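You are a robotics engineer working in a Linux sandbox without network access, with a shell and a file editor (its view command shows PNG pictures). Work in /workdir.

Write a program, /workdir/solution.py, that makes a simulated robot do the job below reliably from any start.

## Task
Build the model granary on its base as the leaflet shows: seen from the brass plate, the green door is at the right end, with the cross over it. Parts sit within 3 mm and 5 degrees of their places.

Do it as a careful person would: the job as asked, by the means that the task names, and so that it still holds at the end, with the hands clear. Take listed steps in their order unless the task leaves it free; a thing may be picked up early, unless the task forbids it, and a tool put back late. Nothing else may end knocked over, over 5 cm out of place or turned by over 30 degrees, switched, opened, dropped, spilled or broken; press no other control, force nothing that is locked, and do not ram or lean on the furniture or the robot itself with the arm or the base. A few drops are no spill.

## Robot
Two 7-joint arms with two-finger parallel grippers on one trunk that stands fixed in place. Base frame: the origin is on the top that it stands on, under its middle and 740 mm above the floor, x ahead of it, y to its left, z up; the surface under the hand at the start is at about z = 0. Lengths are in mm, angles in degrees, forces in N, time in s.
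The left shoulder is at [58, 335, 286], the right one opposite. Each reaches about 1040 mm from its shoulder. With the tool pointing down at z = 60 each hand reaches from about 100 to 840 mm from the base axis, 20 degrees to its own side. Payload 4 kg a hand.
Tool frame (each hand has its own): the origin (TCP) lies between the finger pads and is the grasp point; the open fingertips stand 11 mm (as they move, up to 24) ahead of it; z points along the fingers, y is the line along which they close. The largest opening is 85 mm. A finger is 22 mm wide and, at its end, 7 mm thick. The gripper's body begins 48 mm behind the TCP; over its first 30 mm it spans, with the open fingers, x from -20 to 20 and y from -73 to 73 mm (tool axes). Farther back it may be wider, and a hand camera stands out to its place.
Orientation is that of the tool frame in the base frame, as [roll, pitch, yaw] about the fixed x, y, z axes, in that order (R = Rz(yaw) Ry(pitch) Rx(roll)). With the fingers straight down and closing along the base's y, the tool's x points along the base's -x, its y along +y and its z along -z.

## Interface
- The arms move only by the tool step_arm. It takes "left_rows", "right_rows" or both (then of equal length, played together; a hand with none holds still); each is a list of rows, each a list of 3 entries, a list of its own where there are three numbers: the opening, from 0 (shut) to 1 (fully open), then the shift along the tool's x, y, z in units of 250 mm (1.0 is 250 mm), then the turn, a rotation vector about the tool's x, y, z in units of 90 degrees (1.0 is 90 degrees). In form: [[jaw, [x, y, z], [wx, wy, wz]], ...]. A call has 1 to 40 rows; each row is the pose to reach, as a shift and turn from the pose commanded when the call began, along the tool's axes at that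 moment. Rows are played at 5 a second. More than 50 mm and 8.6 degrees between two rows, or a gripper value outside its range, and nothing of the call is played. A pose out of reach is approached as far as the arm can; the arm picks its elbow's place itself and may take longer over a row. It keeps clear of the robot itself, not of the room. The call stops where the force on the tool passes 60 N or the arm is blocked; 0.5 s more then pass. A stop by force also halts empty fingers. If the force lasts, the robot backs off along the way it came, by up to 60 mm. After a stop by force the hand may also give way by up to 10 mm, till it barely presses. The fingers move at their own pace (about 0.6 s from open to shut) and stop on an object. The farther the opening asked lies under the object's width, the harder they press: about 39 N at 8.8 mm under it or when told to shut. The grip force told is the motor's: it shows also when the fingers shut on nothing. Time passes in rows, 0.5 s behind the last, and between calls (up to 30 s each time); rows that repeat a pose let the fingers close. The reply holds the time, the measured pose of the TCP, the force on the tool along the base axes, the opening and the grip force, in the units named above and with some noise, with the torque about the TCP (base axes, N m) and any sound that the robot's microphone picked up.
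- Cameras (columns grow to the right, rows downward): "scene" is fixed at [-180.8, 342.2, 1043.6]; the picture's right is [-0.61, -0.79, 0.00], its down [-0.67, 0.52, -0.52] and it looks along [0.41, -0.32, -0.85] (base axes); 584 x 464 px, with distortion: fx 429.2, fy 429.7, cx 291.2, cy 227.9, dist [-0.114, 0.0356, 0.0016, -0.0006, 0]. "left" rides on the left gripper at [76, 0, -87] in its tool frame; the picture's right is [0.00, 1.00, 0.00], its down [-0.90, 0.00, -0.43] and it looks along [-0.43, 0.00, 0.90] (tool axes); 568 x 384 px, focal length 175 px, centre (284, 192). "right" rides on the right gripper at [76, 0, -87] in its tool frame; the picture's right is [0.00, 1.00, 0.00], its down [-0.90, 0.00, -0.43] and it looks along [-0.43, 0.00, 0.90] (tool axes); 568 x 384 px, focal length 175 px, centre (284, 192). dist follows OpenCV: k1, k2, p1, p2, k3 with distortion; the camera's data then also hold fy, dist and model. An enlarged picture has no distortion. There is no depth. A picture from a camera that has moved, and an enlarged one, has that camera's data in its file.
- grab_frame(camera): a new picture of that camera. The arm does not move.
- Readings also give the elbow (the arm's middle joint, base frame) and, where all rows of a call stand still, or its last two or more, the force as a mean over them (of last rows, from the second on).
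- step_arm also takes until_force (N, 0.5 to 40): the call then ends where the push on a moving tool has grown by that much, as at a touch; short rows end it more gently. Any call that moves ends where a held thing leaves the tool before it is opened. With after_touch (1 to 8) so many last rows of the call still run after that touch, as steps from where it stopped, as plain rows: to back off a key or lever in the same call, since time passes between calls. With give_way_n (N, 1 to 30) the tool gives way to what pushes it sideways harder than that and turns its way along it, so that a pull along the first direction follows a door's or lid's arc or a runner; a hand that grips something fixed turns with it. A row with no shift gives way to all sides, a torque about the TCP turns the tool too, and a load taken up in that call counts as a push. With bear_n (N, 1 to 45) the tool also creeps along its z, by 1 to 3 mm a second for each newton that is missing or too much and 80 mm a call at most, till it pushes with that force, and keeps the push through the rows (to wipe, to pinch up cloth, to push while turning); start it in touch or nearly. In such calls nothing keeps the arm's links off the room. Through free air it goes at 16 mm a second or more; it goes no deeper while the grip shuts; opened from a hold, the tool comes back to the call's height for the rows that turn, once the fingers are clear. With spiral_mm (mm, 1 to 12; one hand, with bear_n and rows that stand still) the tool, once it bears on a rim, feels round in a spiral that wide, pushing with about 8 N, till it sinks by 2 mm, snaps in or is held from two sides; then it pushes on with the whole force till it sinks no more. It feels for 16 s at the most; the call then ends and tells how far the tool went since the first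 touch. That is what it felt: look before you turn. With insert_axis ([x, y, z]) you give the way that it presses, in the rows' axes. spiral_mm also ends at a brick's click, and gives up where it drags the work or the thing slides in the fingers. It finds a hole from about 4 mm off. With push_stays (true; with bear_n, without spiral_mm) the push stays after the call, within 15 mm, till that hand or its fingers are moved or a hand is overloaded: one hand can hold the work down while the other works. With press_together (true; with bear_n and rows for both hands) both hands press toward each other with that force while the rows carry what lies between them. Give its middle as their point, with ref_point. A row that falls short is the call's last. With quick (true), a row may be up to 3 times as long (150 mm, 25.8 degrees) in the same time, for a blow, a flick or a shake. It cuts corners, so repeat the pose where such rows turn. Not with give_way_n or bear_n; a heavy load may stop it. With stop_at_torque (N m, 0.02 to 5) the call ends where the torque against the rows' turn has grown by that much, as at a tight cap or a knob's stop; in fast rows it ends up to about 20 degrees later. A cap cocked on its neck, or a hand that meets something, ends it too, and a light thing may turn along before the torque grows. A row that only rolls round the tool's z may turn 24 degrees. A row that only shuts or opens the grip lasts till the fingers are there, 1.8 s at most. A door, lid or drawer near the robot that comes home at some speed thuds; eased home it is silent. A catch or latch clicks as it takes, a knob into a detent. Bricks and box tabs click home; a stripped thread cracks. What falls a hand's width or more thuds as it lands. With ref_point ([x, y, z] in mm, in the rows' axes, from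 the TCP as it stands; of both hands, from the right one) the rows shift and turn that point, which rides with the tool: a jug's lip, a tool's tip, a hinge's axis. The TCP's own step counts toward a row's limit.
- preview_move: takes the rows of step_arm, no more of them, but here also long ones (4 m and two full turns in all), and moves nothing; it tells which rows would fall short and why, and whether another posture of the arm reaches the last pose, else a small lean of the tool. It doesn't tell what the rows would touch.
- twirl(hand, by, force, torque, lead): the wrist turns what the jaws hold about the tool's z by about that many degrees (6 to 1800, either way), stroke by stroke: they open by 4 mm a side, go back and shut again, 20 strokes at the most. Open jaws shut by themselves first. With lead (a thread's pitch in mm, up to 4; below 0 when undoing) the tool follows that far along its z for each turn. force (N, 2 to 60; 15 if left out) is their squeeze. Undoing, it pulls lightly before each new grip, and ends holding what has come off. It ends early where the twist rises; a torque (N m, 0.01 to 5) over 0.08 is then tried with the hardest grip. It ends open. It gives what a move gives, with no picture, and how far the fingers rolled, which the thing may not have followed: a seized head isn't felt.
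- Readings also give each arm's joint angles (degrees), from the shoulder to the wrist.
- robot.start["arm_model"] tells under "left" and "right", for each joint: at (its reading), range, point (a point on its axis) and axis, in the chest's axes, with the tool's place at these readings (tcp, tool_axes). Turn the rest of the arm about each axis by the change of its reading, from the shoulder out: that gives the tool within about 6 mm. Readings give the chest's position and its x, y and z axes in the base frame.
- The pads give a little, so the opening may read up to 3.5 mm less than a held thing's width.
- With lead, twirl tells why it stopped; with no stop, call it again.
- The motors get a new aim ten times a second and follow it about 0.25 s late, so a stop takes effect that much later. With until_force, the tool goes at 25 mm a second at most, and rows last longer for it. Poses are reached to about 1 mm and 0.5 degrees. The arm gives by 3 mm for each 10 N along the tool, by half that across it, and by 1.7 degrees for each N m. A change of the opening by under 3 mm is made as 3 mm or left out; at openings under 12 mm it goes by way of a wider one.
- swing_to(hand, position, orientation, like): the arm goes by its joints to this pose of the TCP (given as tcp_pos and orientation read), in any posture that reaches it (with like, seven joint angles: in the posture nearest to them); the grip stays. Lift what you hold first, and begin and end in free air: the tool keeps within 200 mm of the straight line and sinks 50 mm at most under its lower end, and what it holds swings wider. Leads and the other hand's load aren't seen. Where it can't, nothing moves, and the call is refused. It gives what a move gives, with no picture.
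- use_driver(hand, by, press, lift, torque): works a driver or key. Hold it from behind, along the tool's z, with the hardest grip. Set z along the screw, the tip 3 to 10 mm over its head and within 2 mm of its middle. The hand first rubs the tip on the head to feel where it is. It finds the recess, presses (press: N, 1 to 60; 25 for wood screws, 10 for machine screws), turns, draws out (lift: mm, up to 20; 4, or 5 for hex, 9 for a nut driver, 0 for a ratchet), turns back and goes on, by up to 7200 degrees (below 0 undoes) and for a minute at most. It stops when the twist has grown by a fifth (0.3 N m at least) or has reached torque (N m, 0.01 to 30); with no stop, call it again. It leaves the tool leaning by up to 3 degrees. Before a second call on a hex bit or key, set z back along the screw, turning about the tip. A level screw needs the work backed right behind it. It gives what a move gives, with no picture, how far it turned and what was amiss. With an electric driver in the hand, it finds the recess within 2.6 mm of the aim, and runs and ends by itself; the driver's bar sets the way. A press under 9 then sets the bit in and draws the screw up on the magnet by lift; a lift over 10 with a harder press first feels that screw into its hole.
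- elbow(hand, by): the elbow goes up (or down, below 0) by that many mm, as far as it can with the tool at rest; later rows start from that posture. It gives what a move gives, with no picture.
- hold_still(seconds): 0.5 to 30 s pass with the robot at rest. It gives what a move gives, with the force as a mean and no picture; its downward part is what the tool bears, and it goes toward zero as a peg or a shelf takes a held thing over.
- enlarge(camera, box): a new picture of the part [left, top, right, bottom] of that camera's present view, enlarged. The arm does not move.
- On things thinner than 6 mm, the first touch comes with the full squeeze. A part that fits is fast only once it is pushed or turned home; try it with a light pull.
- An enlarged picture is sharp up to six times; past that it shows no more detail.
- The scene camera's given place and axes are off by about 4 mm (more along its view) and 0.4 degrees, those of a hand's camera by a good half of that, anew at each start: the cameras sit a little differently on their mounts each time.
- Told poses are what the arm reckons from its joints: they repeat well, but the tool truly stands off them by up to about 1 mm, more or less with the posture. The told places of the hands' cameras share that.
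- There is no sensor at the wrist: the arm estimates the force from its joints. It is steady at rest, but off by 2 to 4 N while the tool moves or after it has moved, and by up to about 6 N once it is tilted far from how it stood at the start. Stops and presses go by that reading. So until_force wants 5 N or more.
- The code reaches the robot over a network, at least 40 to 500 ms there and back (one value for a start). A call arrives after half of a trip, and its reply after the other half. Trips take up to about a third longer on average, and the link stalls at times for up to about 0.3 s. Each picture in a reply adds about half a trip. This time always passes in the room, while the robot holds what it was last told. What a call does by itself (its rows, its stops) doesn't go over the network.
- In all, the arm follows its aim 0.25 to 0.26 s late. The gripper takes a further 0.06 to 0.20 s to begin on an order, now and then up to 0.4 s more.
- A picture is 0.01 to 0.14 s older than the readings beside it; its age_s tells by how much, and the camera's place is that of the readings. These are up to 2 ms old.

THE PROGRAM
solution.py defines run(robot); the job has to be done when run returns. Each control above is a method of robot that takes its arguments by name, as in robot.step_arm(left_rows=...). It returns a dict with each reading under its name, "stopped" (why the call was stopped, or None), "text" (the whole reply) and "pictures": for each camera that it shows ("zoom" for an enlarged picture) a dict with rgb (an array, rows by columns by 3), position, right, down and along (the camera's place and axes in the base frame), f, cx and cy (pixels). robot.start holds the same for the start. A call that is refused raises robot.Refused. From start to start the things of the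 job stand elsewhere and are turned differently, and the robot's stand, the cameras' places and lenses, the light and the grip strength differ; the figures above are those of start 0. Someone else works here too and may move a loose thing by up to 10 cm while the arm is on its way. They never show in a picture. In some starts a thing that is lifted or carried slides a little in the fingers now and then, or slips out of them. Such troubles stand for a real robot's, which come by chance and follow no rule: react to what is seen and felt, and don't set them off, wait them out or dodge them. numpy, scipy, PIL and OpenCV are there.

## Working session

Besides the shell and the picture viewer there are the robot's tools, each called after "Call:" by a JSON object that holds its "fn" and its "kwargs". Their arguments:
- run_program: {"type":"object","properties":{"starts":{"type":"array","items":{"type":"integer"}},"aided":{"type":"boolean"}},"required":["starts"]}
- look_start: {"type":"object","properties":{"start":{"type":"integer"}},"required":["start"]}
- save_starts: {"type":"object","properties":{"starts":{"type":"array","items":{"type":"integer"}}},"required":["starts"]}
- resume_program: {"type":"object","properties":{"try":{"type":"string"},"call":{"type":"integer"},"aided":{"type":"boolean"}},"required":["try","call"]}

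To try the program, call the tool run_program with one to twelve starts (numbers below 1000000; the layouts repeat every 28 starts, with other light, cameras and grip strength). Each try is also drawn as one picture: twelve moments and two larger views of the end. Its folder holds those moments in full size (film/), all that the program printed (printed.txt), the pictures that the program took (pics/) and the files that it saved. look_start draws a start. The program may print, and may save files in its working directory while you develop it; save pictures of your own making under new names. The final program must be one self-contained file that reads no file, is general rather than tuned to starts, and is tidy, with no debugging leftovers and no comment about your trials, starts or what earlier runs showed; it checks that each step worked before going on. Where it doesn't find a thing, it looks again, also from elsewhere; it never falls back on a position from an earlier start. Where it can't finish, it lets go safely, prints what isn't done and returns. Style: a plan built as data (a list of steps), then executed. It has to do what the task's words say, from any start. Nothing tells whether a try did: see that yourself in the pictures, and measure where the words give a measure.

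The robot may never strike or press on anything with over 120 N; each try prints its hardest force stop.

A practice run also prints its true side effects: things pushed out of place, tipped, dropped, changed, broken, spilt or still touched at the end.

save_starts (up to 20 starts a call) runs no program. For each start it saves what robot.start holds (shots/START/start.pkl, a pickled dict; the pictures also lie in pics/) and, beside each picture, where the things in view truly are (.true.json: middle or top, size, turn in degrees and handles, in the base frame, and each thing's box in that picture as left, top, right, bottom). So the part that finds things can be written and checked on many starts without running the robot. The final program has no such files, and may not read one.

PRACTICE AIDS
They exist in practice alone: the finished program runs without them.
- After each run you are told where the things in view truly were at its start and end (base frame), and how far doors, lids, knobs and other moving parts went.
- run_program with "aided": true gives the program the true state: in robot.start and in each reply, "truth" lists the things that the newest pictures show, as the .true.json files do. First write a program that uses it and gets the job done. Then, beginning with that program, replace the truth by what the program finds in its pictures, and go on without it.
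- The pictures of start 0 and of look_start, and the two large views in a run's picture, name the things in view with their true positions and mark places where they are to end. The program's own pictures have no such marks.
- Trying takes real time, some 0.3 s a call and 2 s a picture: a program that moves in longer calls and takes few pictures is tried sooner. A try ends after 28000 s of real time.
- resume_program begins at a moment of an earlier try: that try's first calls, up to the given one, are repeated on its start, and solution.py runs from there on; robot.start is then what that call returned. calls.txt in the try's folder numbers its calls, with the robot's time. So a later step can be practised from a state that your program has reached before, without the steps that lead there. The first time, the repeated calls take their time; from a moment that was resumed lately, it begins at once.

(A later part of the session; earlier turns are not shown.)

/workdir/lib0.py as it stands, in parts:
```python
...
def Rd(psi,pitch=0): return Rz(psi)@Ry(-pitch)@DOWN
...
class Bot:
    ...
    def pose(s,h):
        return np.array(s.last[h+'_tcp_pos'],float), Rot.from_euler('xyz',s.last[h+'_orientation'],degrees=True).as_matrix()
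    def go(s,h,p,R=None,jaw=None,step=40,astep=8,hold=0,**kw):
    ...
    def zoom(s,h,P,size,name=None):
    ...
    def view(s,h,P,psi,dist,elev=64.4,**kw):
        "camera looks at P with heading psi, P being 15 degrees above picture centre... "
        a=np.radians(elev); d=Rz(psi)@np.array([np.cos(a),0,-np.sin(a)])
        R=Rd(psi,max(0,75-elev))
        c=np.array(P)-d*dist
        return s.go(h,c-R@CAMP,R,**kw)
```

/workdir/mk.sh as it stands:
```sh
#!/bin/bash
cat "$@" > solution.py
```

Call:
{"fn": "run_program", "kwargs": {"starts": [0]}}

```text
start 0: the program ran to its end; ended at 3 s after 11 calls; force stops 0; side effects: none; picture: runs/005_start0/film.png
truly, at the start (base frame, mm): granary base middle [363.0, -229.0, 11.0], turned -79.0 degrees; granary pillar middle [488.0, 283.0, 39.0], turned 127.0 degrees; pillar capstone middle [379.0, -24.0, 6.0], turned -75.0 degrees; granary pillar middle [445.0, 216.0, 39.0], turned 11.0 degrees; pillar capstone middle [106.0, 88.0, 6.0], turned -123.0 degrees; granary pillar middle [159.0, -126.0, 39.0], turned 101.0 degrees; pillar capstone middle [261.0, 164.0, 6.0], turned -109.0 degrees; granary pillar middle [209.0, -108.0, 39.0], turned 5.0 degrees; pillar capstone middle [381.0, 266.0, 6.0], turned 114.0 degrees; granary pillar middle [370.0, 34.0, 39.0], turned 52.0 degrees; pillar capstone middle [346.0, 172.0, 6.0], turned 77.0 degrees; granary pillar middle [215.0, -262.0, 39.0], turned 179.0 degrees; pillar capstone middle [193.0, 309.0, 6.0], turned 24.0 degrees; granary floor middle [243.0, -530.0, 19.0], turned 25.0 degrees; door gable middle [478.0, -477.0, 59.0], turned 86.0 degrees; plain gable middle [474.0, -532.0, 59.0], turned -94.0 degrees
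truly, at the end (base frame, mm): granary base middle [363.0, -229.0, 11.0], turned -79.0 degrees; granary pillar middle [488.0, 283.0, 39.0], turned 127.0 degrees; pillar capstone middle [379.0, -24.0, 6.0], turned -75.0 degrees; granary pillar middle [445.0, 216.0, 39.0], turned 11.0 degrees; pillar capstone middle [106.0, 88.0, 6.0], turned -123.0 degrees; granary pillar middle [159.0, -126.0, 39.0], turned 101.0 degrees; pillar capstone middle [261.0, 164.0, 6.0], turned -109.0 degrees; granary pillar middle [209.0, -108.0, 39.0], turned 5.0 degrees; pillar capstone middle [381.0, 266.0, 6.0], turned 114.0 degrees; granary pillar middle [370.0, 34.0, 39.0], turned 52.0 degrees; pillar capstone middle [346.0, 172.0, 6.0], turned 77.0 degrees; granary pillar middle [215.0, -262.0, 39.0], turned 179.0 degrees; pillar capstone middle [193.0, 309.0, 6.0], turned 24.0 degrees; granary floor middle [243.0, -530.0, 19.0], turned 25.0 degrees; door gable middle [478.0, -477.0, 59.0], turned 86.0 degrees; plain gable middle [474.0, -532.0, 59.0], turned -94.0 degrees
right go [ 380. -160.  330.] -> [379.2, -161.0, 329.8] [179.8, 55.1, -180.0] F [-0.1, -1.1, 0.5] w 85.1 stop None t 2.0 [] 1.7
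time: 2.0
left_tcp_pos: [422.4, 182.5, 293.6]
left_orientation: [-180.0, 0.0, -179.9]
left_ft_force: [-0.1, 0.0, 0.0]
left_ft_torque: [0.0, -0.03, 0.01]
left_gripper_width: 85.1
left_finger_force: 0.1
left_joint angles: [-18.6, 20.7, -55.9, 93.5, 17.6, 75.3, 139.8]
left_elbow: [194.1, 384.1, 680.9]
right_tcp_pos: [379.2, -161.0, 329.8]
right_orientation: [179.8, 55.1, -180.0]
right_ft_force: [-0.1, -1.1, 0.5]
right_ft_torque: [-0.17, -0.23, -0.18]
right_gripper_width: 85.1
right_finger_force: 0.0
right_joint angles: [-19.1, -26.6, -58.0, 135.9, 40.6, 20.4, 101.5]
right_elbow: [-125.0, -274.9, 660.0]
right joints allow a turn about the tool's z of: [230.0, -100.0]
chest position: [0.1, -0.1, 285.9]
chest axes: [[1.0, 0.0, 0.0], [0.0, 1.0, 0.0], [0.0, 0.0, 1.0]]
dict_keys(['stopped', 'text', 'time', 'left_tcp_pos', 'left_orientation', 'left_ft_force', 'left_ft_torque', 'left_gripper_width', 'left_finger_force', 'left_joint angles', 'left_elbow', 'right_tcp_pos', 'right_orientation', 'right_ft_force', 'right_ft_torque', 'right_gripper_width', 'right_finger_force', 'right_joint angles', 'right_elbow', "right joints allow a turn about the tool's z of", 'chest position', 'chest axes', 'pictures'])
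```

```bash
cd /workdir; ls runs/005_start0/pics; cat > mont.py <<'E'
import sys, cv2, numpy as np
out=sys.argv[1]; n=int(sys.argv[2]); sc=float(sys.argv[3]); fs=sys.argv[4:]
ims=[cv2.imread(f) for f in fs]
H=max(i.shape[0] for i in ims); W=max(i.shape[1] for i in ims)
P=[]
for f,i in zip(fs,ims):
    c=np.zeros((H,W,3),np.uint8); c[:i.shape[0],:i.shape[1]]=i
    cv2.putText(c,f.split('/')[-1][:-4],(3,14),0,.5,(0,255,255),1); P.append(c)
while len(P)%n: P.append(np.zeros((H,W,3),np.uint8))
im=np.vstack([np.hstack(P[k:k+n]) for k in range(0,len(P),n)])
if sc!=1: im=cv2.resize(im,None,fx=sc,fy=sc,interpolation=cv2.INTER_AREA if sc<1 else cv2.INTER_CUBIC)
cv2.imwrite(out,im)
E
cd runs/005_start0/pics; python3 /workdir/mont.py /workdir/v/a.png 3 1 003_zoom.png 006_zoom.png 009_zoom.png 001_right.png 007_zoom.png 010_zoom.png
```

```text
000_left.json
000_left.png
000_right.json
000_right.png
000_scene.json
000_scene.png
002_right.json
002_right.png
003_zoom.json
003_zoom.png
004_zoom.json
004_zoom.png
005_zoom.json
005_zoom.png
006_zoom.json
006_zoom.png
007_zoom.json
007_zoom.png
008_zoom.json
008_zoom.png
009_zoom.json
009_zoom.png
010_zoom.json
010_zoom.png
011_zoom.json
011_zoom.png[ WARN:0@0.027] global loadsave.cpp:275 findDecoder imread_('001_right.png'): can't open/read file: check file path/integrity
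Traceback (most recent call last):
  File "/workdir/mont.py", line 4, in <module>
    H=max(i.shape[0] for i in ims); W=max(i.shape[1] for i in ims)
  File "/workdir/mont.py", line 4, in <genexpr>
    H=max(i.shape[0] for i in ims); W=max(i.shape[1] for i in ims)
          ^^^^^^^
AttributeError: 'NoneType' object has no attribute 'shape'
```

View /workdir/v/a.png

```text
The path /workdir/v/a.png does not exist. Please provide a valid path.
```

```bash
cd /workdir/runs/005_start0/pics; python3 /workdir/mont.py /workdir/v/a.png 3 1 004_zoom.png 007_zoom.png 010_zoom.png 002_right.png 008_zoom.png 011_zoom.png
```

```text
(no output)
```

View /workdir/v/a.png

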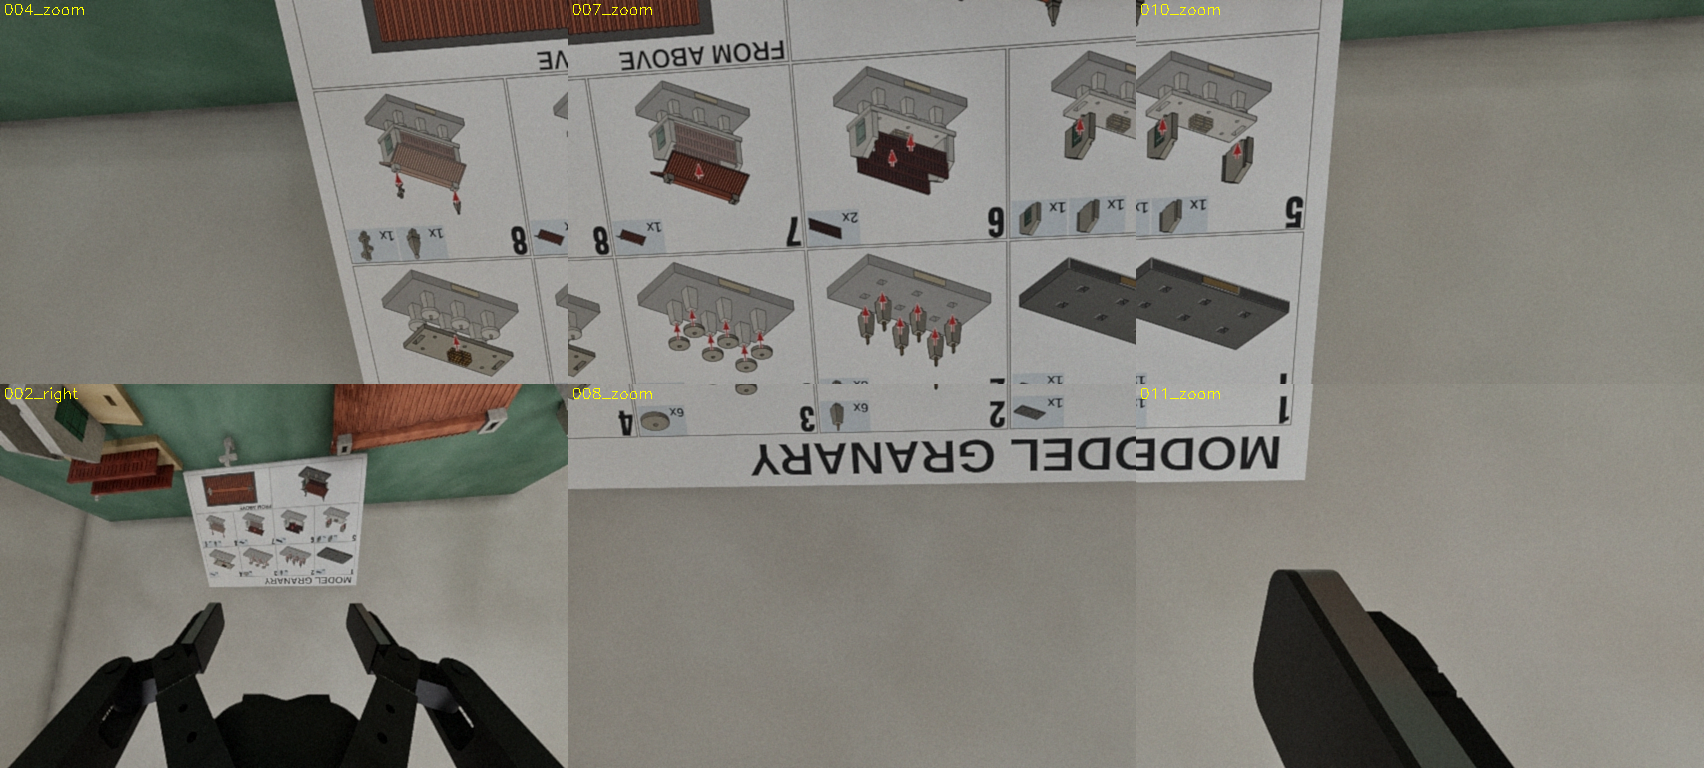

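```bash
cd /workdir; cat > geo.py <<'E'
import numpy as np, json, cv2, pickle
def load(path):
    if path.endswith('.pkl'): return pickle.load(open(path,'rb'))
    d=json.load(open(path.replace('.png','.json'))); d={k:(np.array(v) if isinstance(v,list) else v) for k,v in d.items()}
    d['rgb']=cv2.imread(path)[...,::-1].copy(); return d
def ray(c,u,v):
    d=c['along']+c['right']*(u-c['cx'])/c['f']+c['down']*(v-c['cy'])/c.get('fy',c['f']); return d/np.linalg.norm(d)
def onz(c,u,v,z):
    d=ray(c,u,v); return c['position']+d*(z-c['position'][2])/d[2]
def proj(c,P):
    v=np.asarray(P,float)-c['position']; z=v@c['along']
    return np.stack([c['cx']+c['f']*(v@c['right'])/z,c['cy']+c.get('fy',c['f'])*(v@c['down'])/z],-1)
def tri(obs):
    A=np.zeros((3,3)); b=np.zeros(3)
    for c,u,v in obs:
        d=ray(c,u,v); M=np.eye(3)-np.outer(d,d); A+=M; b+=M@c['position']
    return np.linalg.solve(A,b)
E
python3 - <<'E'
from geo import *
c=load('runs/004_start0/pics/002_zoom.png')
print('pinn',onz(c,181,55,0),'walls',onz(c,78,223,15),onz(c,222,118,15),onz(c,50,205,15))
c=load('runs/004_start0/pics/003_zoom.png')
print('cross',onz(c,353,58,0),'roof',onz(c,104,334,0),onz(c,272,187,0),onz(c,24,268,0), 'tray',onz(c,300,355,15))
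c=load('runs/004_start0/pics/001_zoom.png')
print('leaf',onz(c,236,447,0),onz(c,400,328,0))
E
```

```text
pinn [ 705.07000259 -677.70038658    0.        ] walls [ 578.34121435 -429.97764232   15.        ] [ 600.52616729 -631.69322219   15.        ] [ 611.74342172 -424.73263275   15.        ]
cross [ 573.4982961  -282.94091173    0.        ] roof [437.34572192 139.33464629   0.        ] [481.79330825 -99.93177801   0.        ] [553.70410081 161.89113524   0.        ] tray [292.84302703   5.48130853  15.        ]
leaf [ 6.05000791e+02 -1.45415440e-01  0.00000000e+00] [ 636.87717049 -254.52597637    0.        ]
```

```bash
cd /workdir; cat > e2.py <<'E'
def run(robot):
    b=Bot(robot)
    h='right'
    b.go(h,[520,-140,310],Rd(0,35))
    for i,(y,z,x) in enumerate([(-200,55,660),(-70,55,645),(-220,120,700),(-140,120,690),(-50,120,680),(-200,180,740),(-70,180,725)]):
        b.zoom(h,[x,y,z],130,f'leaf{i}')
    b.go(h,[430,-160,330],Rd(0))
    # base
    b.go(h,[390,-229,130],Rd(0)); b.zoom(h,[363,-229,22],300,'base_a'); b.zoom(h,[340,-229,22],60,'base_b')
    b.view(h,[293,-243,11],10,190,40); b.zoom(h,[293,-243,11],130,'base_c')
    b.view(h,[215,-262,39],-30,200,40); b.zoom(h,[215,-262,39],130,'pillar_a')
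    b.view(h,[573,-283,30],-10,200,45); b.zoom(h,[573,-283,30],110,'cross_a')
    b.go(h,[450,-300,250],Rd(0))
    b.view(h,[478,-477,59],-90,230,40); b.zoom(h,[478,-477,59],190,'gable_a')
    b.go(h,[420,-500,250],Rd(0))
    b.view(h,[476,-505,59],-4,230,40); b.zoom(h,[476,-505,59],190,'gable_b')
    b.go(h,[552,-505,190],Rd(-4)); b.zoom(h,[476,-505,80],150,'gable_c')
    b.go(h,[680,-530,190],Rd(-4)); b.zoom(h,[605,-530,60],260,'wall_a')
    b.view(h,[605,-530,50],5,250,50); b.zoom(h,[605,-530,50],260,'wall_b')
    b.go(h,[680,-600,230],Rd(-30))
    b.view(h,[705,-678,25],-40,200,45); b.zoom(h,[705,-678,25],100,'pinn_a')
    b.go(h,[500,-530,250],Rd(-30))
    b.go(h,[300,-590,170],Rd(-65)); b.zoom(h,[243,-530,10],260,'floor_a');b.zoom(h,[243,-530,20],90,'floor_b');b.zoom(h,[335,-487,10],90,'floor_c')
    h='left'
    b.go(h,[560,40,200],Rd(0)); b.zoom(h,[517,30,40],280,'roof_a'); b.zoom(h,[500,130,60],80,'roof_b')
    b.go(h,[500,250,250],Rd(-80))
    b.view(h,[497,140,35],-80,220,40); b.zoom(h,[497,140,35],160,'roof_c')
    b.go(h,[400,200,250],Rd(0))
    b.view(h,[346,172,6],0,150,50); b.zoom(h,[346,172,6],70,'cap_a')
E
./mk.sh lib0.py e2.py
```

```text
(no output)
```

Call:
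{"fn": "run_program", "kwargs": {"starts": [0], "aided": true}}

```text
start 0: the program ran to its end; ended at 52 s after 47 calls; force stops 0; side effects: none; picture: runs/006_start0/film.png
truly, at the start (base frame, mm): granary base middle [363.0, -229.0, 11.0], turned -79.0 degrees; granary pillar middle [488.0, 283.0, 39.0], turned 127.0 degrees; pillar capstone middle [379.0, -24.0, 6.0], turned -75.0 degrees; granary pillar middle [445.0, 216.0, 39.0], turned 11.0 degrees; pillar capstone middle [106.0, 88.0, 6.0], turned -123.0 degrees; granary pillar middle [159.0, -126.0, 39.0], turned 101.0 degrees; pillar capstone middle [261.0, 164.0, 6.0], turned -109.0 degrees; granary pillar middle [209.0, -108.0, 39.0], turned 5.0 degrees; pillar capstone middle [381.0, 266.0, 6.0], turned 114.0 degrees; granary pillar middle [370.0, 34.0, 39.0], turned 52.0 degrees; pillar capstone middle [346.0, 172.0, 6.0], turned 77.0 degrees; granary pillar middle [215.0, -262.0, 39.0], turned 179.0 degrees; pillar capstone middle [193.0, 309.0, 6.0], turned 24.0 degrees; granary floor middle [243.0, -530.0, 19.0], turned 25.0 degrees; door gable middle [478.0, -477.0, 59.0], turned 86.0 degrees; plain gable middle [474.0, -532.0, 59.0], turned -94.0 degrees
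truly, at the end (base frame, mm): granary base middle [363.0, -229.0, 11.0], turned -79.0 degrees; granary pillar middle [488.0, 283.0, 39.0], turned 127.0 degrees; pillar capstone middle [379.0, -24.0, 6.0], turned -75.0 degrees; granary pillar middle [445.0, 216.0, 39.0], turned 11.0 degrees; pillar capstone middle [106.0, 88.0, 6.0], turned -123.0 degrees; granary pillar middle [159.0, -126.0, 39.0], turned 101.0 degrees; pillar capstone middle [261.0, 164.0, 6.0], turned -109.0 degrees; granary pillar middle [209.0, -108.0, 39.0], turned 5.0 degrees; pillar capstone middle [381.0, 266.0, 6.0], turned 114.0 degrees; granary pillar middle [370.0, 34.0, 39.0], turned 52.0 degrees; pillar capstone middle [346.0, 172.0, 6.0], turned 77.0 degrees; granary pillar middle [215.0, -262.0, 39.0], turned 179.0 degrees; pillar capstone middle [193.0, 309.0, 6.0], turned 24.0 degrees; granary floor middle [243.0, -530.0, 19.0], turned 25.0 degrees; door gable middle [478.0, -477.0, 59.0], turned 86.0 degrees; plain gable middle [474.0, -532.0, 59.0], turned -94.0 degrees
 129.4] [179.9, 0.0, -179.9] F [-1.0, -0.1, 1.2] w 85.1 stop None t 5.7 [] 1.5
right go [ 260.1 -248.8  105.5] -> [329.1, -238.4, 119.0] [179.3, 16.4, -175.7] F [1.0, 0.8, 0.2] w 85.1 stop None t 7.4 [] 1.4
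right go [ 179.4 -241.5  139.9] -> [264.6, -223.0, 176.6] [-168.0, 19.6, 150.3] F [0.2, -0.1, 0.1] w 85.1 stop None t 9.1 [] 1.7
right go [ 541.4 -277.4  134.1] -> [601.8, -291.4, 57.8] [-174.3, 12.3, 166.9] F [0.4, 0.3, -0.1] w 85.1 stop None t 12.5 [] 2.9
right go [ 450. -300.  250.] -> [550.8, -305.2, 196.9] [-177.4, -18.6, 174.5] F [-0.4, 1.6, 0.6] w 85.1 stop None t 14.8 [] 1.8
right go [ 478.  -413.   179.2] -> [545.5, -421.1, 126.3] [-157.0, 35.4, 98.2] F [-0.8, 3.5, 0.3] w 85.1 stop None t 17.8 [] 2.4
right go [ 420. -500.  250.] -> [505.0, -501.7, 214.8] [-177.7, -18.5, 174.5] F [-1.7, 2.4, -0.5] w 85.1 stop None t 20.9 [] 2.4
right go [ 412.1 -500.5  179.2] -> [475.6, -502.2, 150.1] [-176.2, 16.8, 172.5] F [0.5, 0.5, -0.7] w 85.1 stop None t 22.4 [] 1.3
right go [ 552. -505.  190.] -> [610.7, -520.9, 117.1] [-176.0, -18.3, 170.1] F [-1.0, 0.5, -0.3] w 85.1 stop None t 25.1 [] 1.9
right go [ 680. -530.  190.] -> [645.4, -530.6, 104.7] [-176.2, -18.4, 170.0] F [-3.4, 0.3, 1.6] w 85.1 stop None t 27.8 [] 2.9
right go [ 550.2 -534.8  194.8] -> [523.2, -523.5, 151.9] [-179.3, 6.4, 179.9] F [-1.1, 0.2, -0.5] w 85.1 stop None t 30.0 [] 1.7
right go [ 680. -600.  230.] -> [641.7, -593.6, 146.7] [-169.6, -13.1, 146.4] F [-1.3, 1.8, 0.0] w 85.1 stop None t 32.5 [] 2.0
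right go [ 680.4 -657.4  129.1] -> [611.0, -653.5, 51.4] [-167.0, 18.1, 142.8] F [-0.4, -0.1, 1.0] w 85.1 stop None t 34.7 [] 2.1
right go [ 500. -530.  250.] -> [477.8, -514.2, 214.6] [-169.5, -13.0, 146.0] F [-1.5, 0.9, -1.6] w 85.1 stop None t 36.9 [] 2.7
right go [ 300. -590.  170.] -> [260.7, -565.7, 197.4] [-164.0, -4.9, 111.5] F [-0.2, 1.6, -0.4] w 85.1 stop None t 38.7 [] 1.5
left go [560.  40. 200.] -> [560.6, 40.6, 201.0] [-180.0, 0.1, 180.0] F [-0.7, 0.1, -1.2] w 85.1 stop None t 41.5 [] 1.9
left go [500. 250. 250.] -> [506.9, 222.3, 243.9] [179.9, -0.1, 110.9] F [-0.9, -2.1, -0.3] w 85.1 stop None t 45.4 [] 3.1
left go [487.2 195.5 148.7] -> [504.7, 166.1, 141.8] [179.7, 35.2, 110.7] F [0.9, 0.1, -1.9] w 85.1 stop None t 46.9 [] 2.8
left go [400. 200. 250.] -> [417.5, 154.3, 243.8] [-179.9, 0.4, -169.2] F [0.5, -0.2, -1.9] w 85.1 stop None t 49.8 [] 3.3
left go [355.2 172.   74.2] -> [380.1, 118.0, 67.2] [179.9, 25.3, -169.2] F [-1.7, -1.1, -0.1] w 85.1 stop None t 51.4 [] 1.6
```

```bash
cd /workdir; head -5 runs/006_start0/printed.txt; grep left runs/006_start0/printed.txt | head -3; ls runs/006_start0 | tr '\n' ' '; cd runs/006_start0; python3 - <<'E'
import cv2, numpy as np
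ims=[cv2.imread(f'leaf{i}.png')[::-1,::-1] for i in (6,5,4,2,1,0)]
cv2.imwrite('/workdir/v/a.png',np.vstack([np.hstack(ims[i:i+2]) for i in (0,2,4)]))
E
```

```text
right go [ 520. -140.  310.] -> [519.8, -140.4, 309.9] [-179.9, 34.8, -179.7] F [-0.6, -0.2, -0.6] w 85.1 stop None t 1.6 [] 1.7
right go [ 430. -160.  330.] -> [429.3, -160.2, 330.4] [179.9, 0.2, -179.8] F [-0.5, 0.5, 1.3] w 85.1 stop None t 3.9 [] 1.3
right go [ 390. -229.  130.] -> [389.5, -228.8, 129.4] [179.9, 0.0, -179.9] F [-1.0, -0.1, 1.2] w 85.1 stop None t 5.7 [] 1.5
right go [ 260.1 -248.8  105.5] -> [329.1, -238.4, 119.0] [179.3, 16.4, -175.7] F [1.0, 0.8, 0.2] w 85.1 stop None t 7.4 [] 1.4
right go [ 179.4 -241.5  139.9] -> [264.6, -223.0, 176.6] [-168.0, 19.6, 150.3] F [0.2, -0.1, 0.1] w 85.1 stop None t 9.1 [] 1.7
left go [560.  40. 200.] -> [560.6, 40.6, 201.0] [-180.0, 0.1, 180.0] F [-0.7, 0.1, -1.2] w 85.1 stop None t 41.5 [] 1.9
left go [500. 250. 250.] -> [506.9, 222.3, 243.9] [179.9, -0.1, 110.9] F [-0.9, -2.1, -0.3] w 85.1 stop None t 45.4 [] 3.1
left go [487.2 195.5 148.7] -> [504.7, 166.1, 141.8] [179.7, 35.2, 110.7] F [0.9, 0.1, -1.9] w 85.1 stop None t 46.9 [] 2.8
base_a.pkl base_a.png base_b.pkl base_b.png base_c.pkl base_c.png calls.txt cap_a.pkl cap_a.png cross_a.pkl cross_a.png film film.png floor_a.pkl floor_a.png floor_b.pkl floor_b.png floor_c.pkl floor_c.png gable_a.pkl gable_a.png gable_b.pkl gable_b.png gable_c.pkl gable_c.png leaf0.pkl leaf0.png leaf1.pkl leaf1.png leaf2.pkl leaf2.png leaf3.pkl leaf3.png leaf4.pkl leaf4.png leaf5.pkl leaf5.png leaf6.pkl leaf6.png pics pillar_a.pkl pillar_a.png pinn_a.pkl pinn_a.png printed.txt roof_a.pkl roof_a.png roof_b.pkl roof_b.png roof_c.pkl roof_c.png solution.py wall_a.pkl wall_a.png wall_b.pkl wall_b.png 
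```

View /workdir/v/a.png

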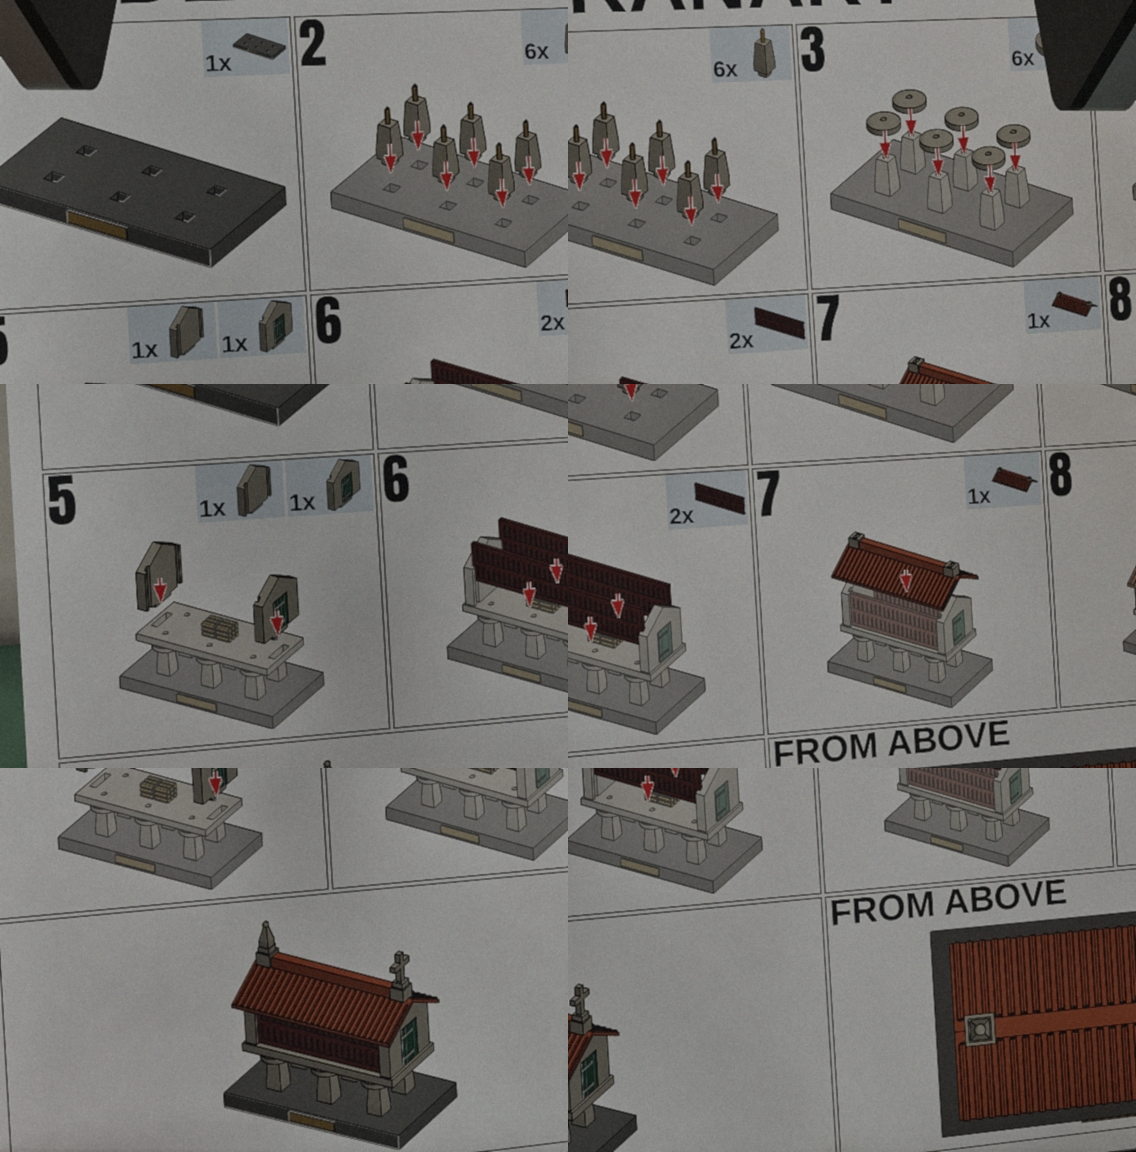

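```bash
cd /workdir/runs/006_start0; python3 /workdir/mont.py /workdir/v/a.png 3 1 base_b.png base_c.png pillar_a.png cross_a.png gable_a.png gable_b.png gable_c.png wall_a.png wall_b.png;  python3 /workdir/mont.py /workdir/v/b.png 3 1 pinn_a.png floor_a.png floor_b.png floor_c.png roof_a.png roof_b.png roof_c.png cap_a.png base_a.png
```

```text
(no output)
```

View /workdir/v/a.png

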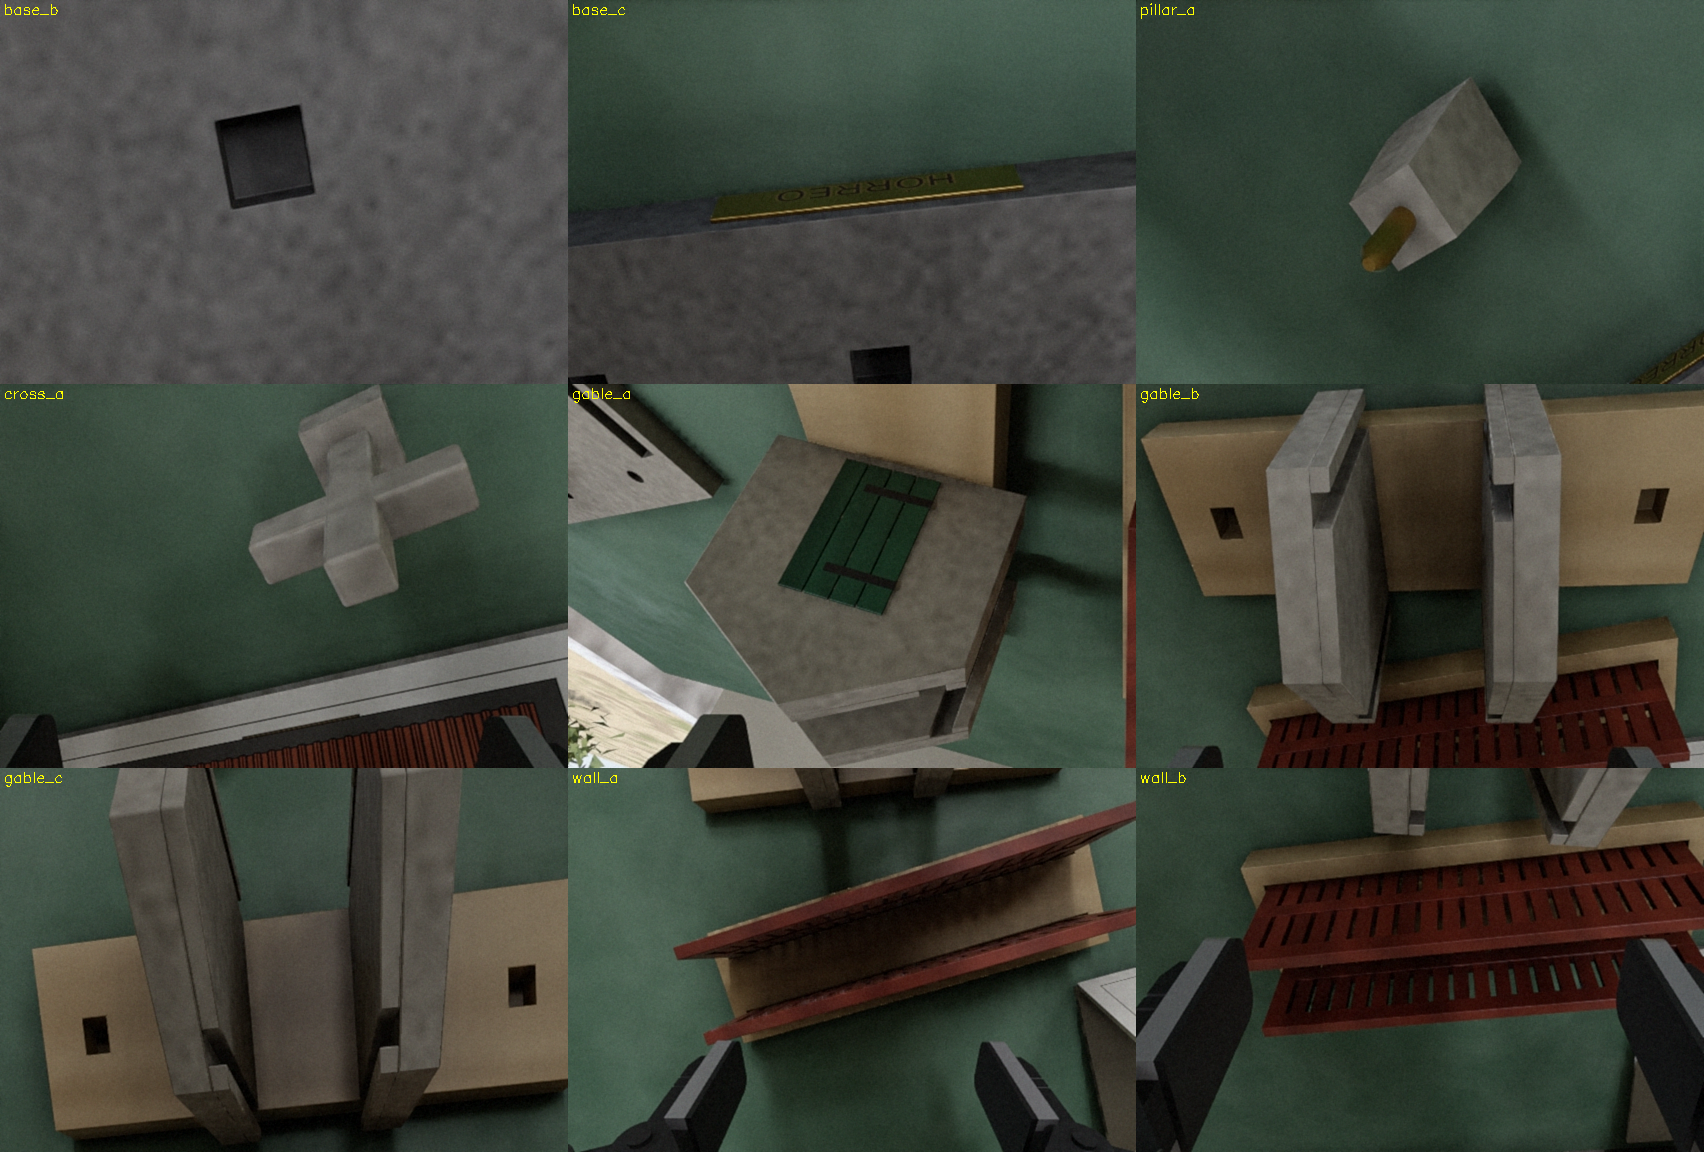

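View /workdir/v/b.png

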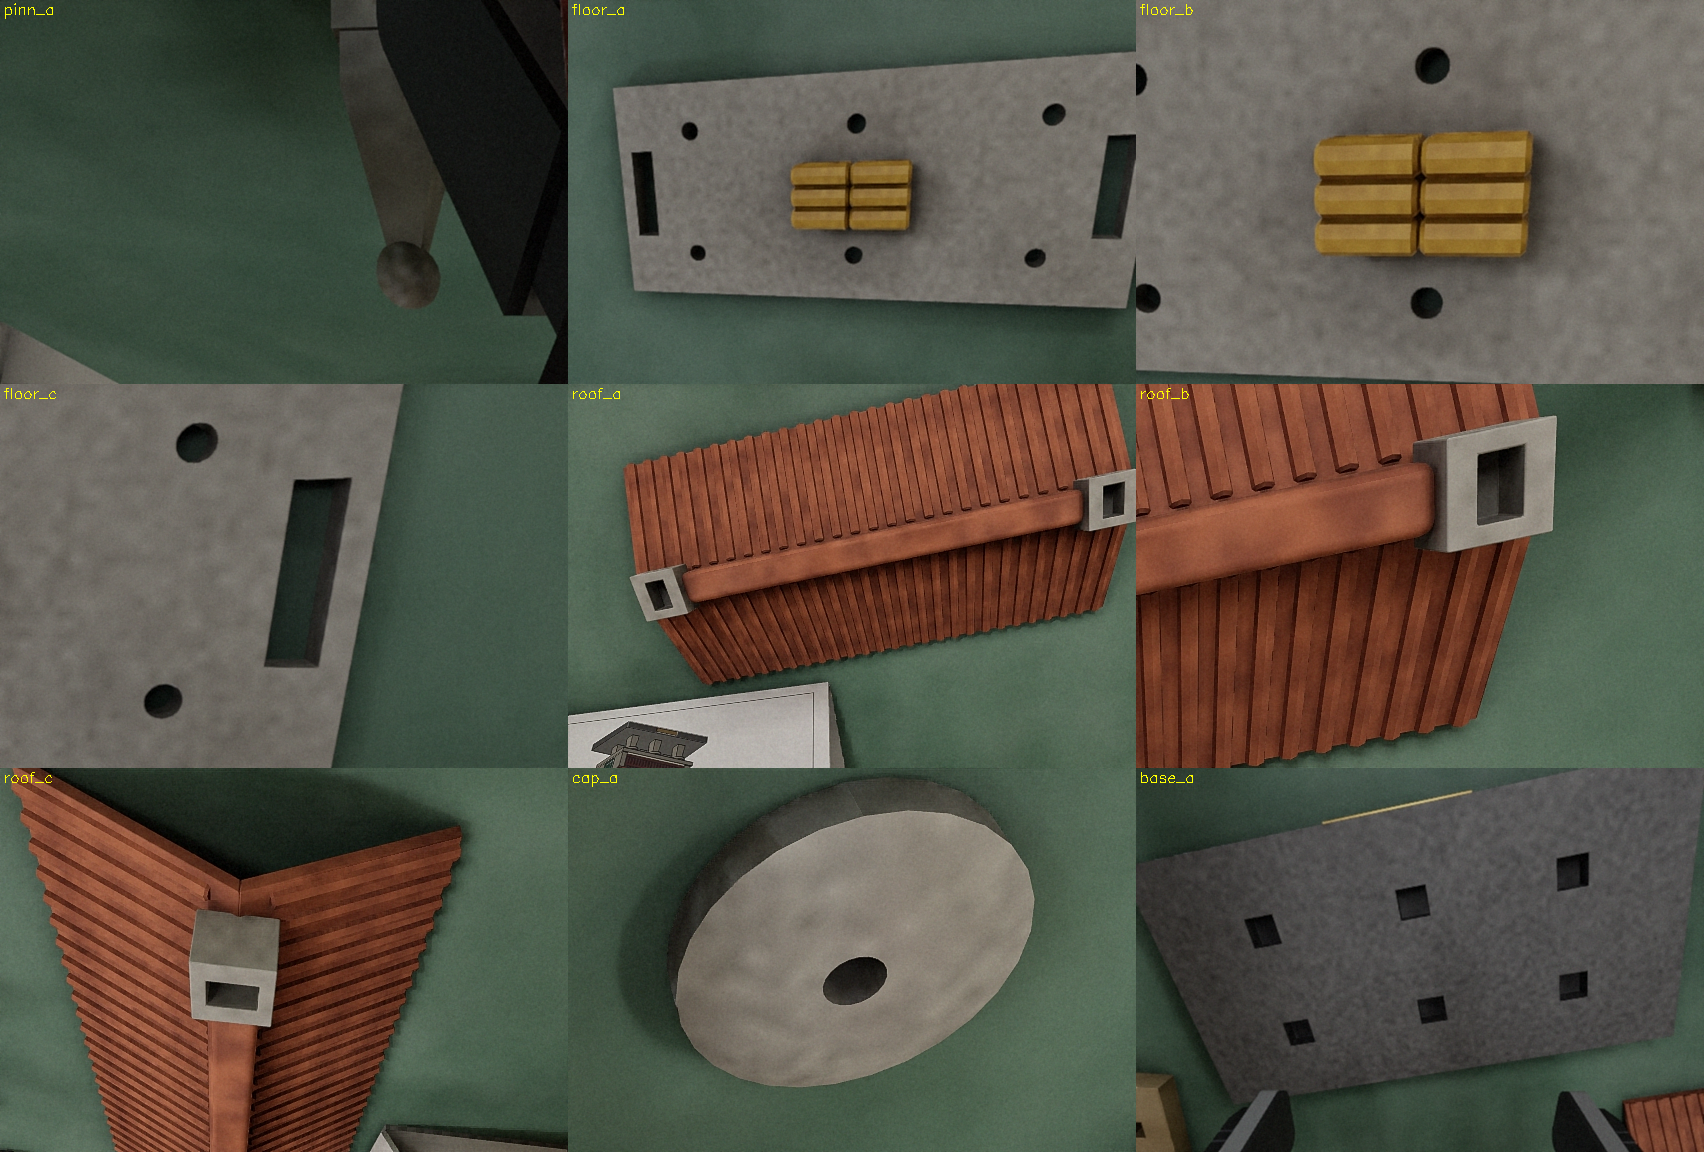

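```bash
cd /workdir
cat > e3.py <<'E'
def rows_to(b,h,poses):
    p0,R0=b.pose(h)
    return [[1.0,list(R0.T@(np.array(p)-p0)/250),list(Rot.from_matrix(R0.T@R).as_rotvec(degrees=True)/90)] for p,R in poses]
def run(robot):
    b=Bot(robot)
    h='right'
    def pv(poses):
        t=time.time()
        r=robot.preview_move(**{h+'_rows':rows_to(b,h,poses)}); print({k:v for k,v in r.items() if k not in('text','truth')}, round(time.time()-t,2)); print(r['text'])
    pv([([400,-300,200],Rd(0)),([400,-300,50],Rd(30))])
    pv([([400,-300,200],Rd(0)),([200,-330,50],Rd(30)),([400,-330,50],Rd(30))])
    pv([([400,-300,200],Rd(90)),([400,-300,200],Rd(180))])
    pv([([400,182,293],Rd(0))])
    pv([([60,0,200],Rd(0)),([-20,-60,50],Rd(0))])
    def show(r): print('   q',r[h+'_joint angles'],'elb',r[h+'_elbow'])
    for p,psi in [([400,-330,250],0),([600,-330,250],0),([400,-600,250],-40),([100,-700,250],-90),([400,-600,250],-40),([400,-330,250],0),([400,-330,250],-90),([400,-330,250],-179),([400,-330,250],-90),([400,-330,250],0),([300,-100,250],30),([120,-80,150],60),([300,-100,250],30),([430,-163,257],0)]:
        r=b.go(h,p,Rd(psi)); show(r); b.cmd[h]=b.pose(h)
    r=b.go(h,[430,-163,257],Rd(0),hold=15); show(r)
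    for like in ([-24,20,0,96,0,64,114],None):
        t=time.time()
        kw={'like':like} if like else {}
        r=robot.swing_to(hand=h,position=[430,-163,257] if like else [200,-650,250],orientation=[180,0,180 if like else 60],**kw); b.last=r; b.cmd[h]=b.pose(h)
        print('swing',r['time'],r[h+'_tcp_pos'],r[h+'_orientation'],time.time()-t); show(r)
        r=b.go(h,b.cmd[h][0]+[0,0,-50]); show(r)
        r=b.go(h,b.cmd[h][0]+[0,0,50],hold=10); show(r)
    r=robot.elbow(hand=h,by=100); print(r['time']);show(r)
E
./mk.sh lib0.py e3.py
```

```text
(no output)
```

Call:
{"fn": "run_program", "kwargs": {"starts": [28], "aided": true}}

```text
start 28: the program ran to its end; ended at 52 s after 27 calls; force stops 0; side effects: none; picture: runs/007_start28/film.png
truly, at the start (base frame, mm): granary base middle [363.0, -229.0, 11.0], turned -79.0 degrees; granary pillar middle [488.0, 283.0, 39.0], turned 127.0 degrees; pillar capstone middle [379.0, -24.0, 6.0], turned -75.0 degrees; granary pillar middle [445.0, 216.0, 39.0], turned 11.0 degrees; pillar capstone middle [106.0, 88.0, 6.0], turned -123.0 degrees; pillar capstone middle [261.0, 164.0, 6.0], turned -109.0 degrees; granary pillar middle [209.0, -108.0, 39.0], turned 5.0 degrees; pillar capstone middle [381.0, 266.0, 6.0], turned 114.0 degrees; granary pillar middle [370.0, 34.0, 39.0], turned 52.0 degrees; pillar capstone middle [346.0, 172.0, 6.0], turned 77.0 degrees; granary pillar middle [215.0, -262.0, 39.0], turned 179.0 degrees; pillar capstone middle [193.0, 309.0, 6.0], turned 24.0 degrees; granary floor middle [243.0, -530.0, 19.0], turned 25.0 degrees; door gable middle [478.0, -477.0, 59.0], turned 86.0 degrees; plain gable middle [474.0, -532.0, 59.0], turned -94.0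 degrees; roof cross middle [557.0, -268.0, 30.0], turned 13.0 degrees
truly, at the end (base frame, mm): granary base middle [363.0, -229.0, 11.0], turned -79.0 degrees; granary pillar middle [488.0, 283.0, 39.0], turned 127.0 degrees; pillar capstone middle [379.0, -24.0, 6.0], turned -75.0 degrees; granary pillar middle [445.0, 216.0, 39.0], turned 11.0 degrees; pillar capstone middle [106.0, 88.0, 6.0], turned -123.0 degrees; pillar capstone middle [261.0, 164.0, 6.0], turned -109.0 degrees; granary pillar middle [209.0, -108.0, 39.0], turned 5.0 degrees; pillar capstone middle [381.0, 266.0, 6.0], turned 114.0 degrees; granary pillar middle [370.0, 34.0, 39.0], turned 52.0 degrees; pillar capstone middle [346.0, 172.0, 6.0], turned 77.0 degrees; granary pillar middle [215.0, -262.0, 39.0], turned 179.0 degrees; pillar capstone middle [193.0, 309.0, 6.0], turned 24.0 degrees; granary floor middle [243.0, -530.0, 19.0], turned 25.0 degrees; door gable middle [478.0, -477.0, 59.0], turned 86.0 degrees; plain gable middle [474.0, -532.0, 59.0], turned -94.0 degrees; roof cross middle [557.0, -268.0, 30.0], turned 13.0 degrees
47.6, 15.5, -58.2, 107.7, 14.6, 64.4, 74.0] elb [125.9, -415.2, 693.1]
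right go [ 400. -330.  250.] -> [400.0, -330.0, 250.1] [180.0, -0.2, -179.6] F [0.0, 0.9, 1.2] w 85.2 stop None t 26.8 [] 2.7
   q [-57.8, 30.0, -83.6, 107.2, 31.4, 72.1, 144.9] elb [160.1, -509.2, 652.9]
right go [ 300. -100.  250.] -> [299.9, -100.1, 248.9] [-179.7, -0.4, -150.2] F [-0.6, 1.7, 0.7] w 85.2 stop None t 28.8 [] 1.5
   q [-14.7, 27.2, -81.6, 108.2, 28.7, 70.5, 133.3] elb [238.1, -388.0, 663.2]
right go [120. -80. 150.] -> [120.4, -79.4, 150.0] [-179.9, 0.5, -120.1] F [-0.3, 1.1, 0.1] w 85.2 stop None t 30.7 [] 1.7
   q [16.8, 26.2, -77.5, 131.5, 36.0, 48.0, 121.3] elb [236.1, -288.0, 665.9]
right go [ 300. -100.  250.] -> [300.6, -100.2, 250.0] [179.7, -0.1, -149.8] F [-1.7, 2.4, 0.6] w 85.2 stop None t 32.5 [] 1.5
   q [-15.6, 27.0, -81.9, 108.4, 28.2, 69.9, 134.5] elb [235.0, -390.1, 664.0]
right go [ 430. -163.  257.] -> [430.0, -162.8, 256.1] [-179.8, -0.1, 179.8] F [-0.1, 0.5, 0.4] w 85.2 stop None t 34.0 [] 1.0
   q [-19.6, 31.2, -67.9, 95.4, 30.0, 74.3, 125.7] elb [257.2, -410.0, 649.0]
right go [ 430. -163.  257.] -> [429.9, -162.6, 257.6] [-179.7, 0.0, 179.9] F [0.0, 0.3, 0.3] w 85.2 stop None t 37.8 [] 2.8
   q [-19.7, 31.0, -68.0, 95.4, 29.9, 74.4, 125.9] elb [255.9, -410.0, 650.1]
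swing 40.3 [430.1, -162.7, 257.1] [180.0, -0.2, -179.9] 2.3470637798309326
   q [2.5, 18.8, -29.0, 96.0, 9.7, 67.9, 146.2] elb [192.8, -330.0, 685.0]
right go [ 430.1 -162.7  207.1] -> [430.2, -162.9, 206.6] [-179.9, -0.3, -179.9] F [0.4, 0.9, 2.0] w 85.2 stop None t 41.3 [] 0.8
   q [3.3, 22.3, -28.3, 101.6, 12.0, 59.4, 144.1] elb [216.9, -327.0, 676.0]
right go [ 430.1 -162.7  257.1] -> [429.8, -163.2, 257.2] [180.0, -0.1, 180.0] F [-1.1, 1.1, -0.2] w 85.2 stop None t 44.3 [] 2.3
   q [2.0, 18.8, -29.6, 96.2, 9.8, 67.7, 146.1] elb [193.1, -332.0, 684.9]
swing 47.5 [199.5, -650.6, 249.8] [179.8, 0.0, 60.3] 2.8229658603668213
   q [-52.7, 9.2, 16.5, 107.9, -3.1, 63.2, 130.6] elb [97.0, -388.0, 701.1]
right go [ 199.5 -650.6  199.8] -> [199.1, -650.6, 200.0] [179.9, -0.1, 59.8] F [-0.6, 1.1, 1.6] w 85.2 stop None t 48.5 [] 1.0
   q [-50.9, 13.2, 19.4, 113.7, -5.6, 53.9, 132.8] elb [118.1, -410.1, 694.9]
right go [ 199.5 -650.6  249.8] -> [199.5, -650.1, 250.2] [179.8, -0.1, 59.8] F [0.0, 1.6, 0.7] w 85.2 stop None t 51.5 [] 2.3
   q [-50.0, 9.2, 19.5, 108.0, -3.6, 63.3, 130.7] elb [100.2, -387.0, 701.0]
52.4
   q [-50.0, 9.2, 19.5, 108.0, -3.6, 63.3, 130.7] elb [100.2, -387.0, 701.0]
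```

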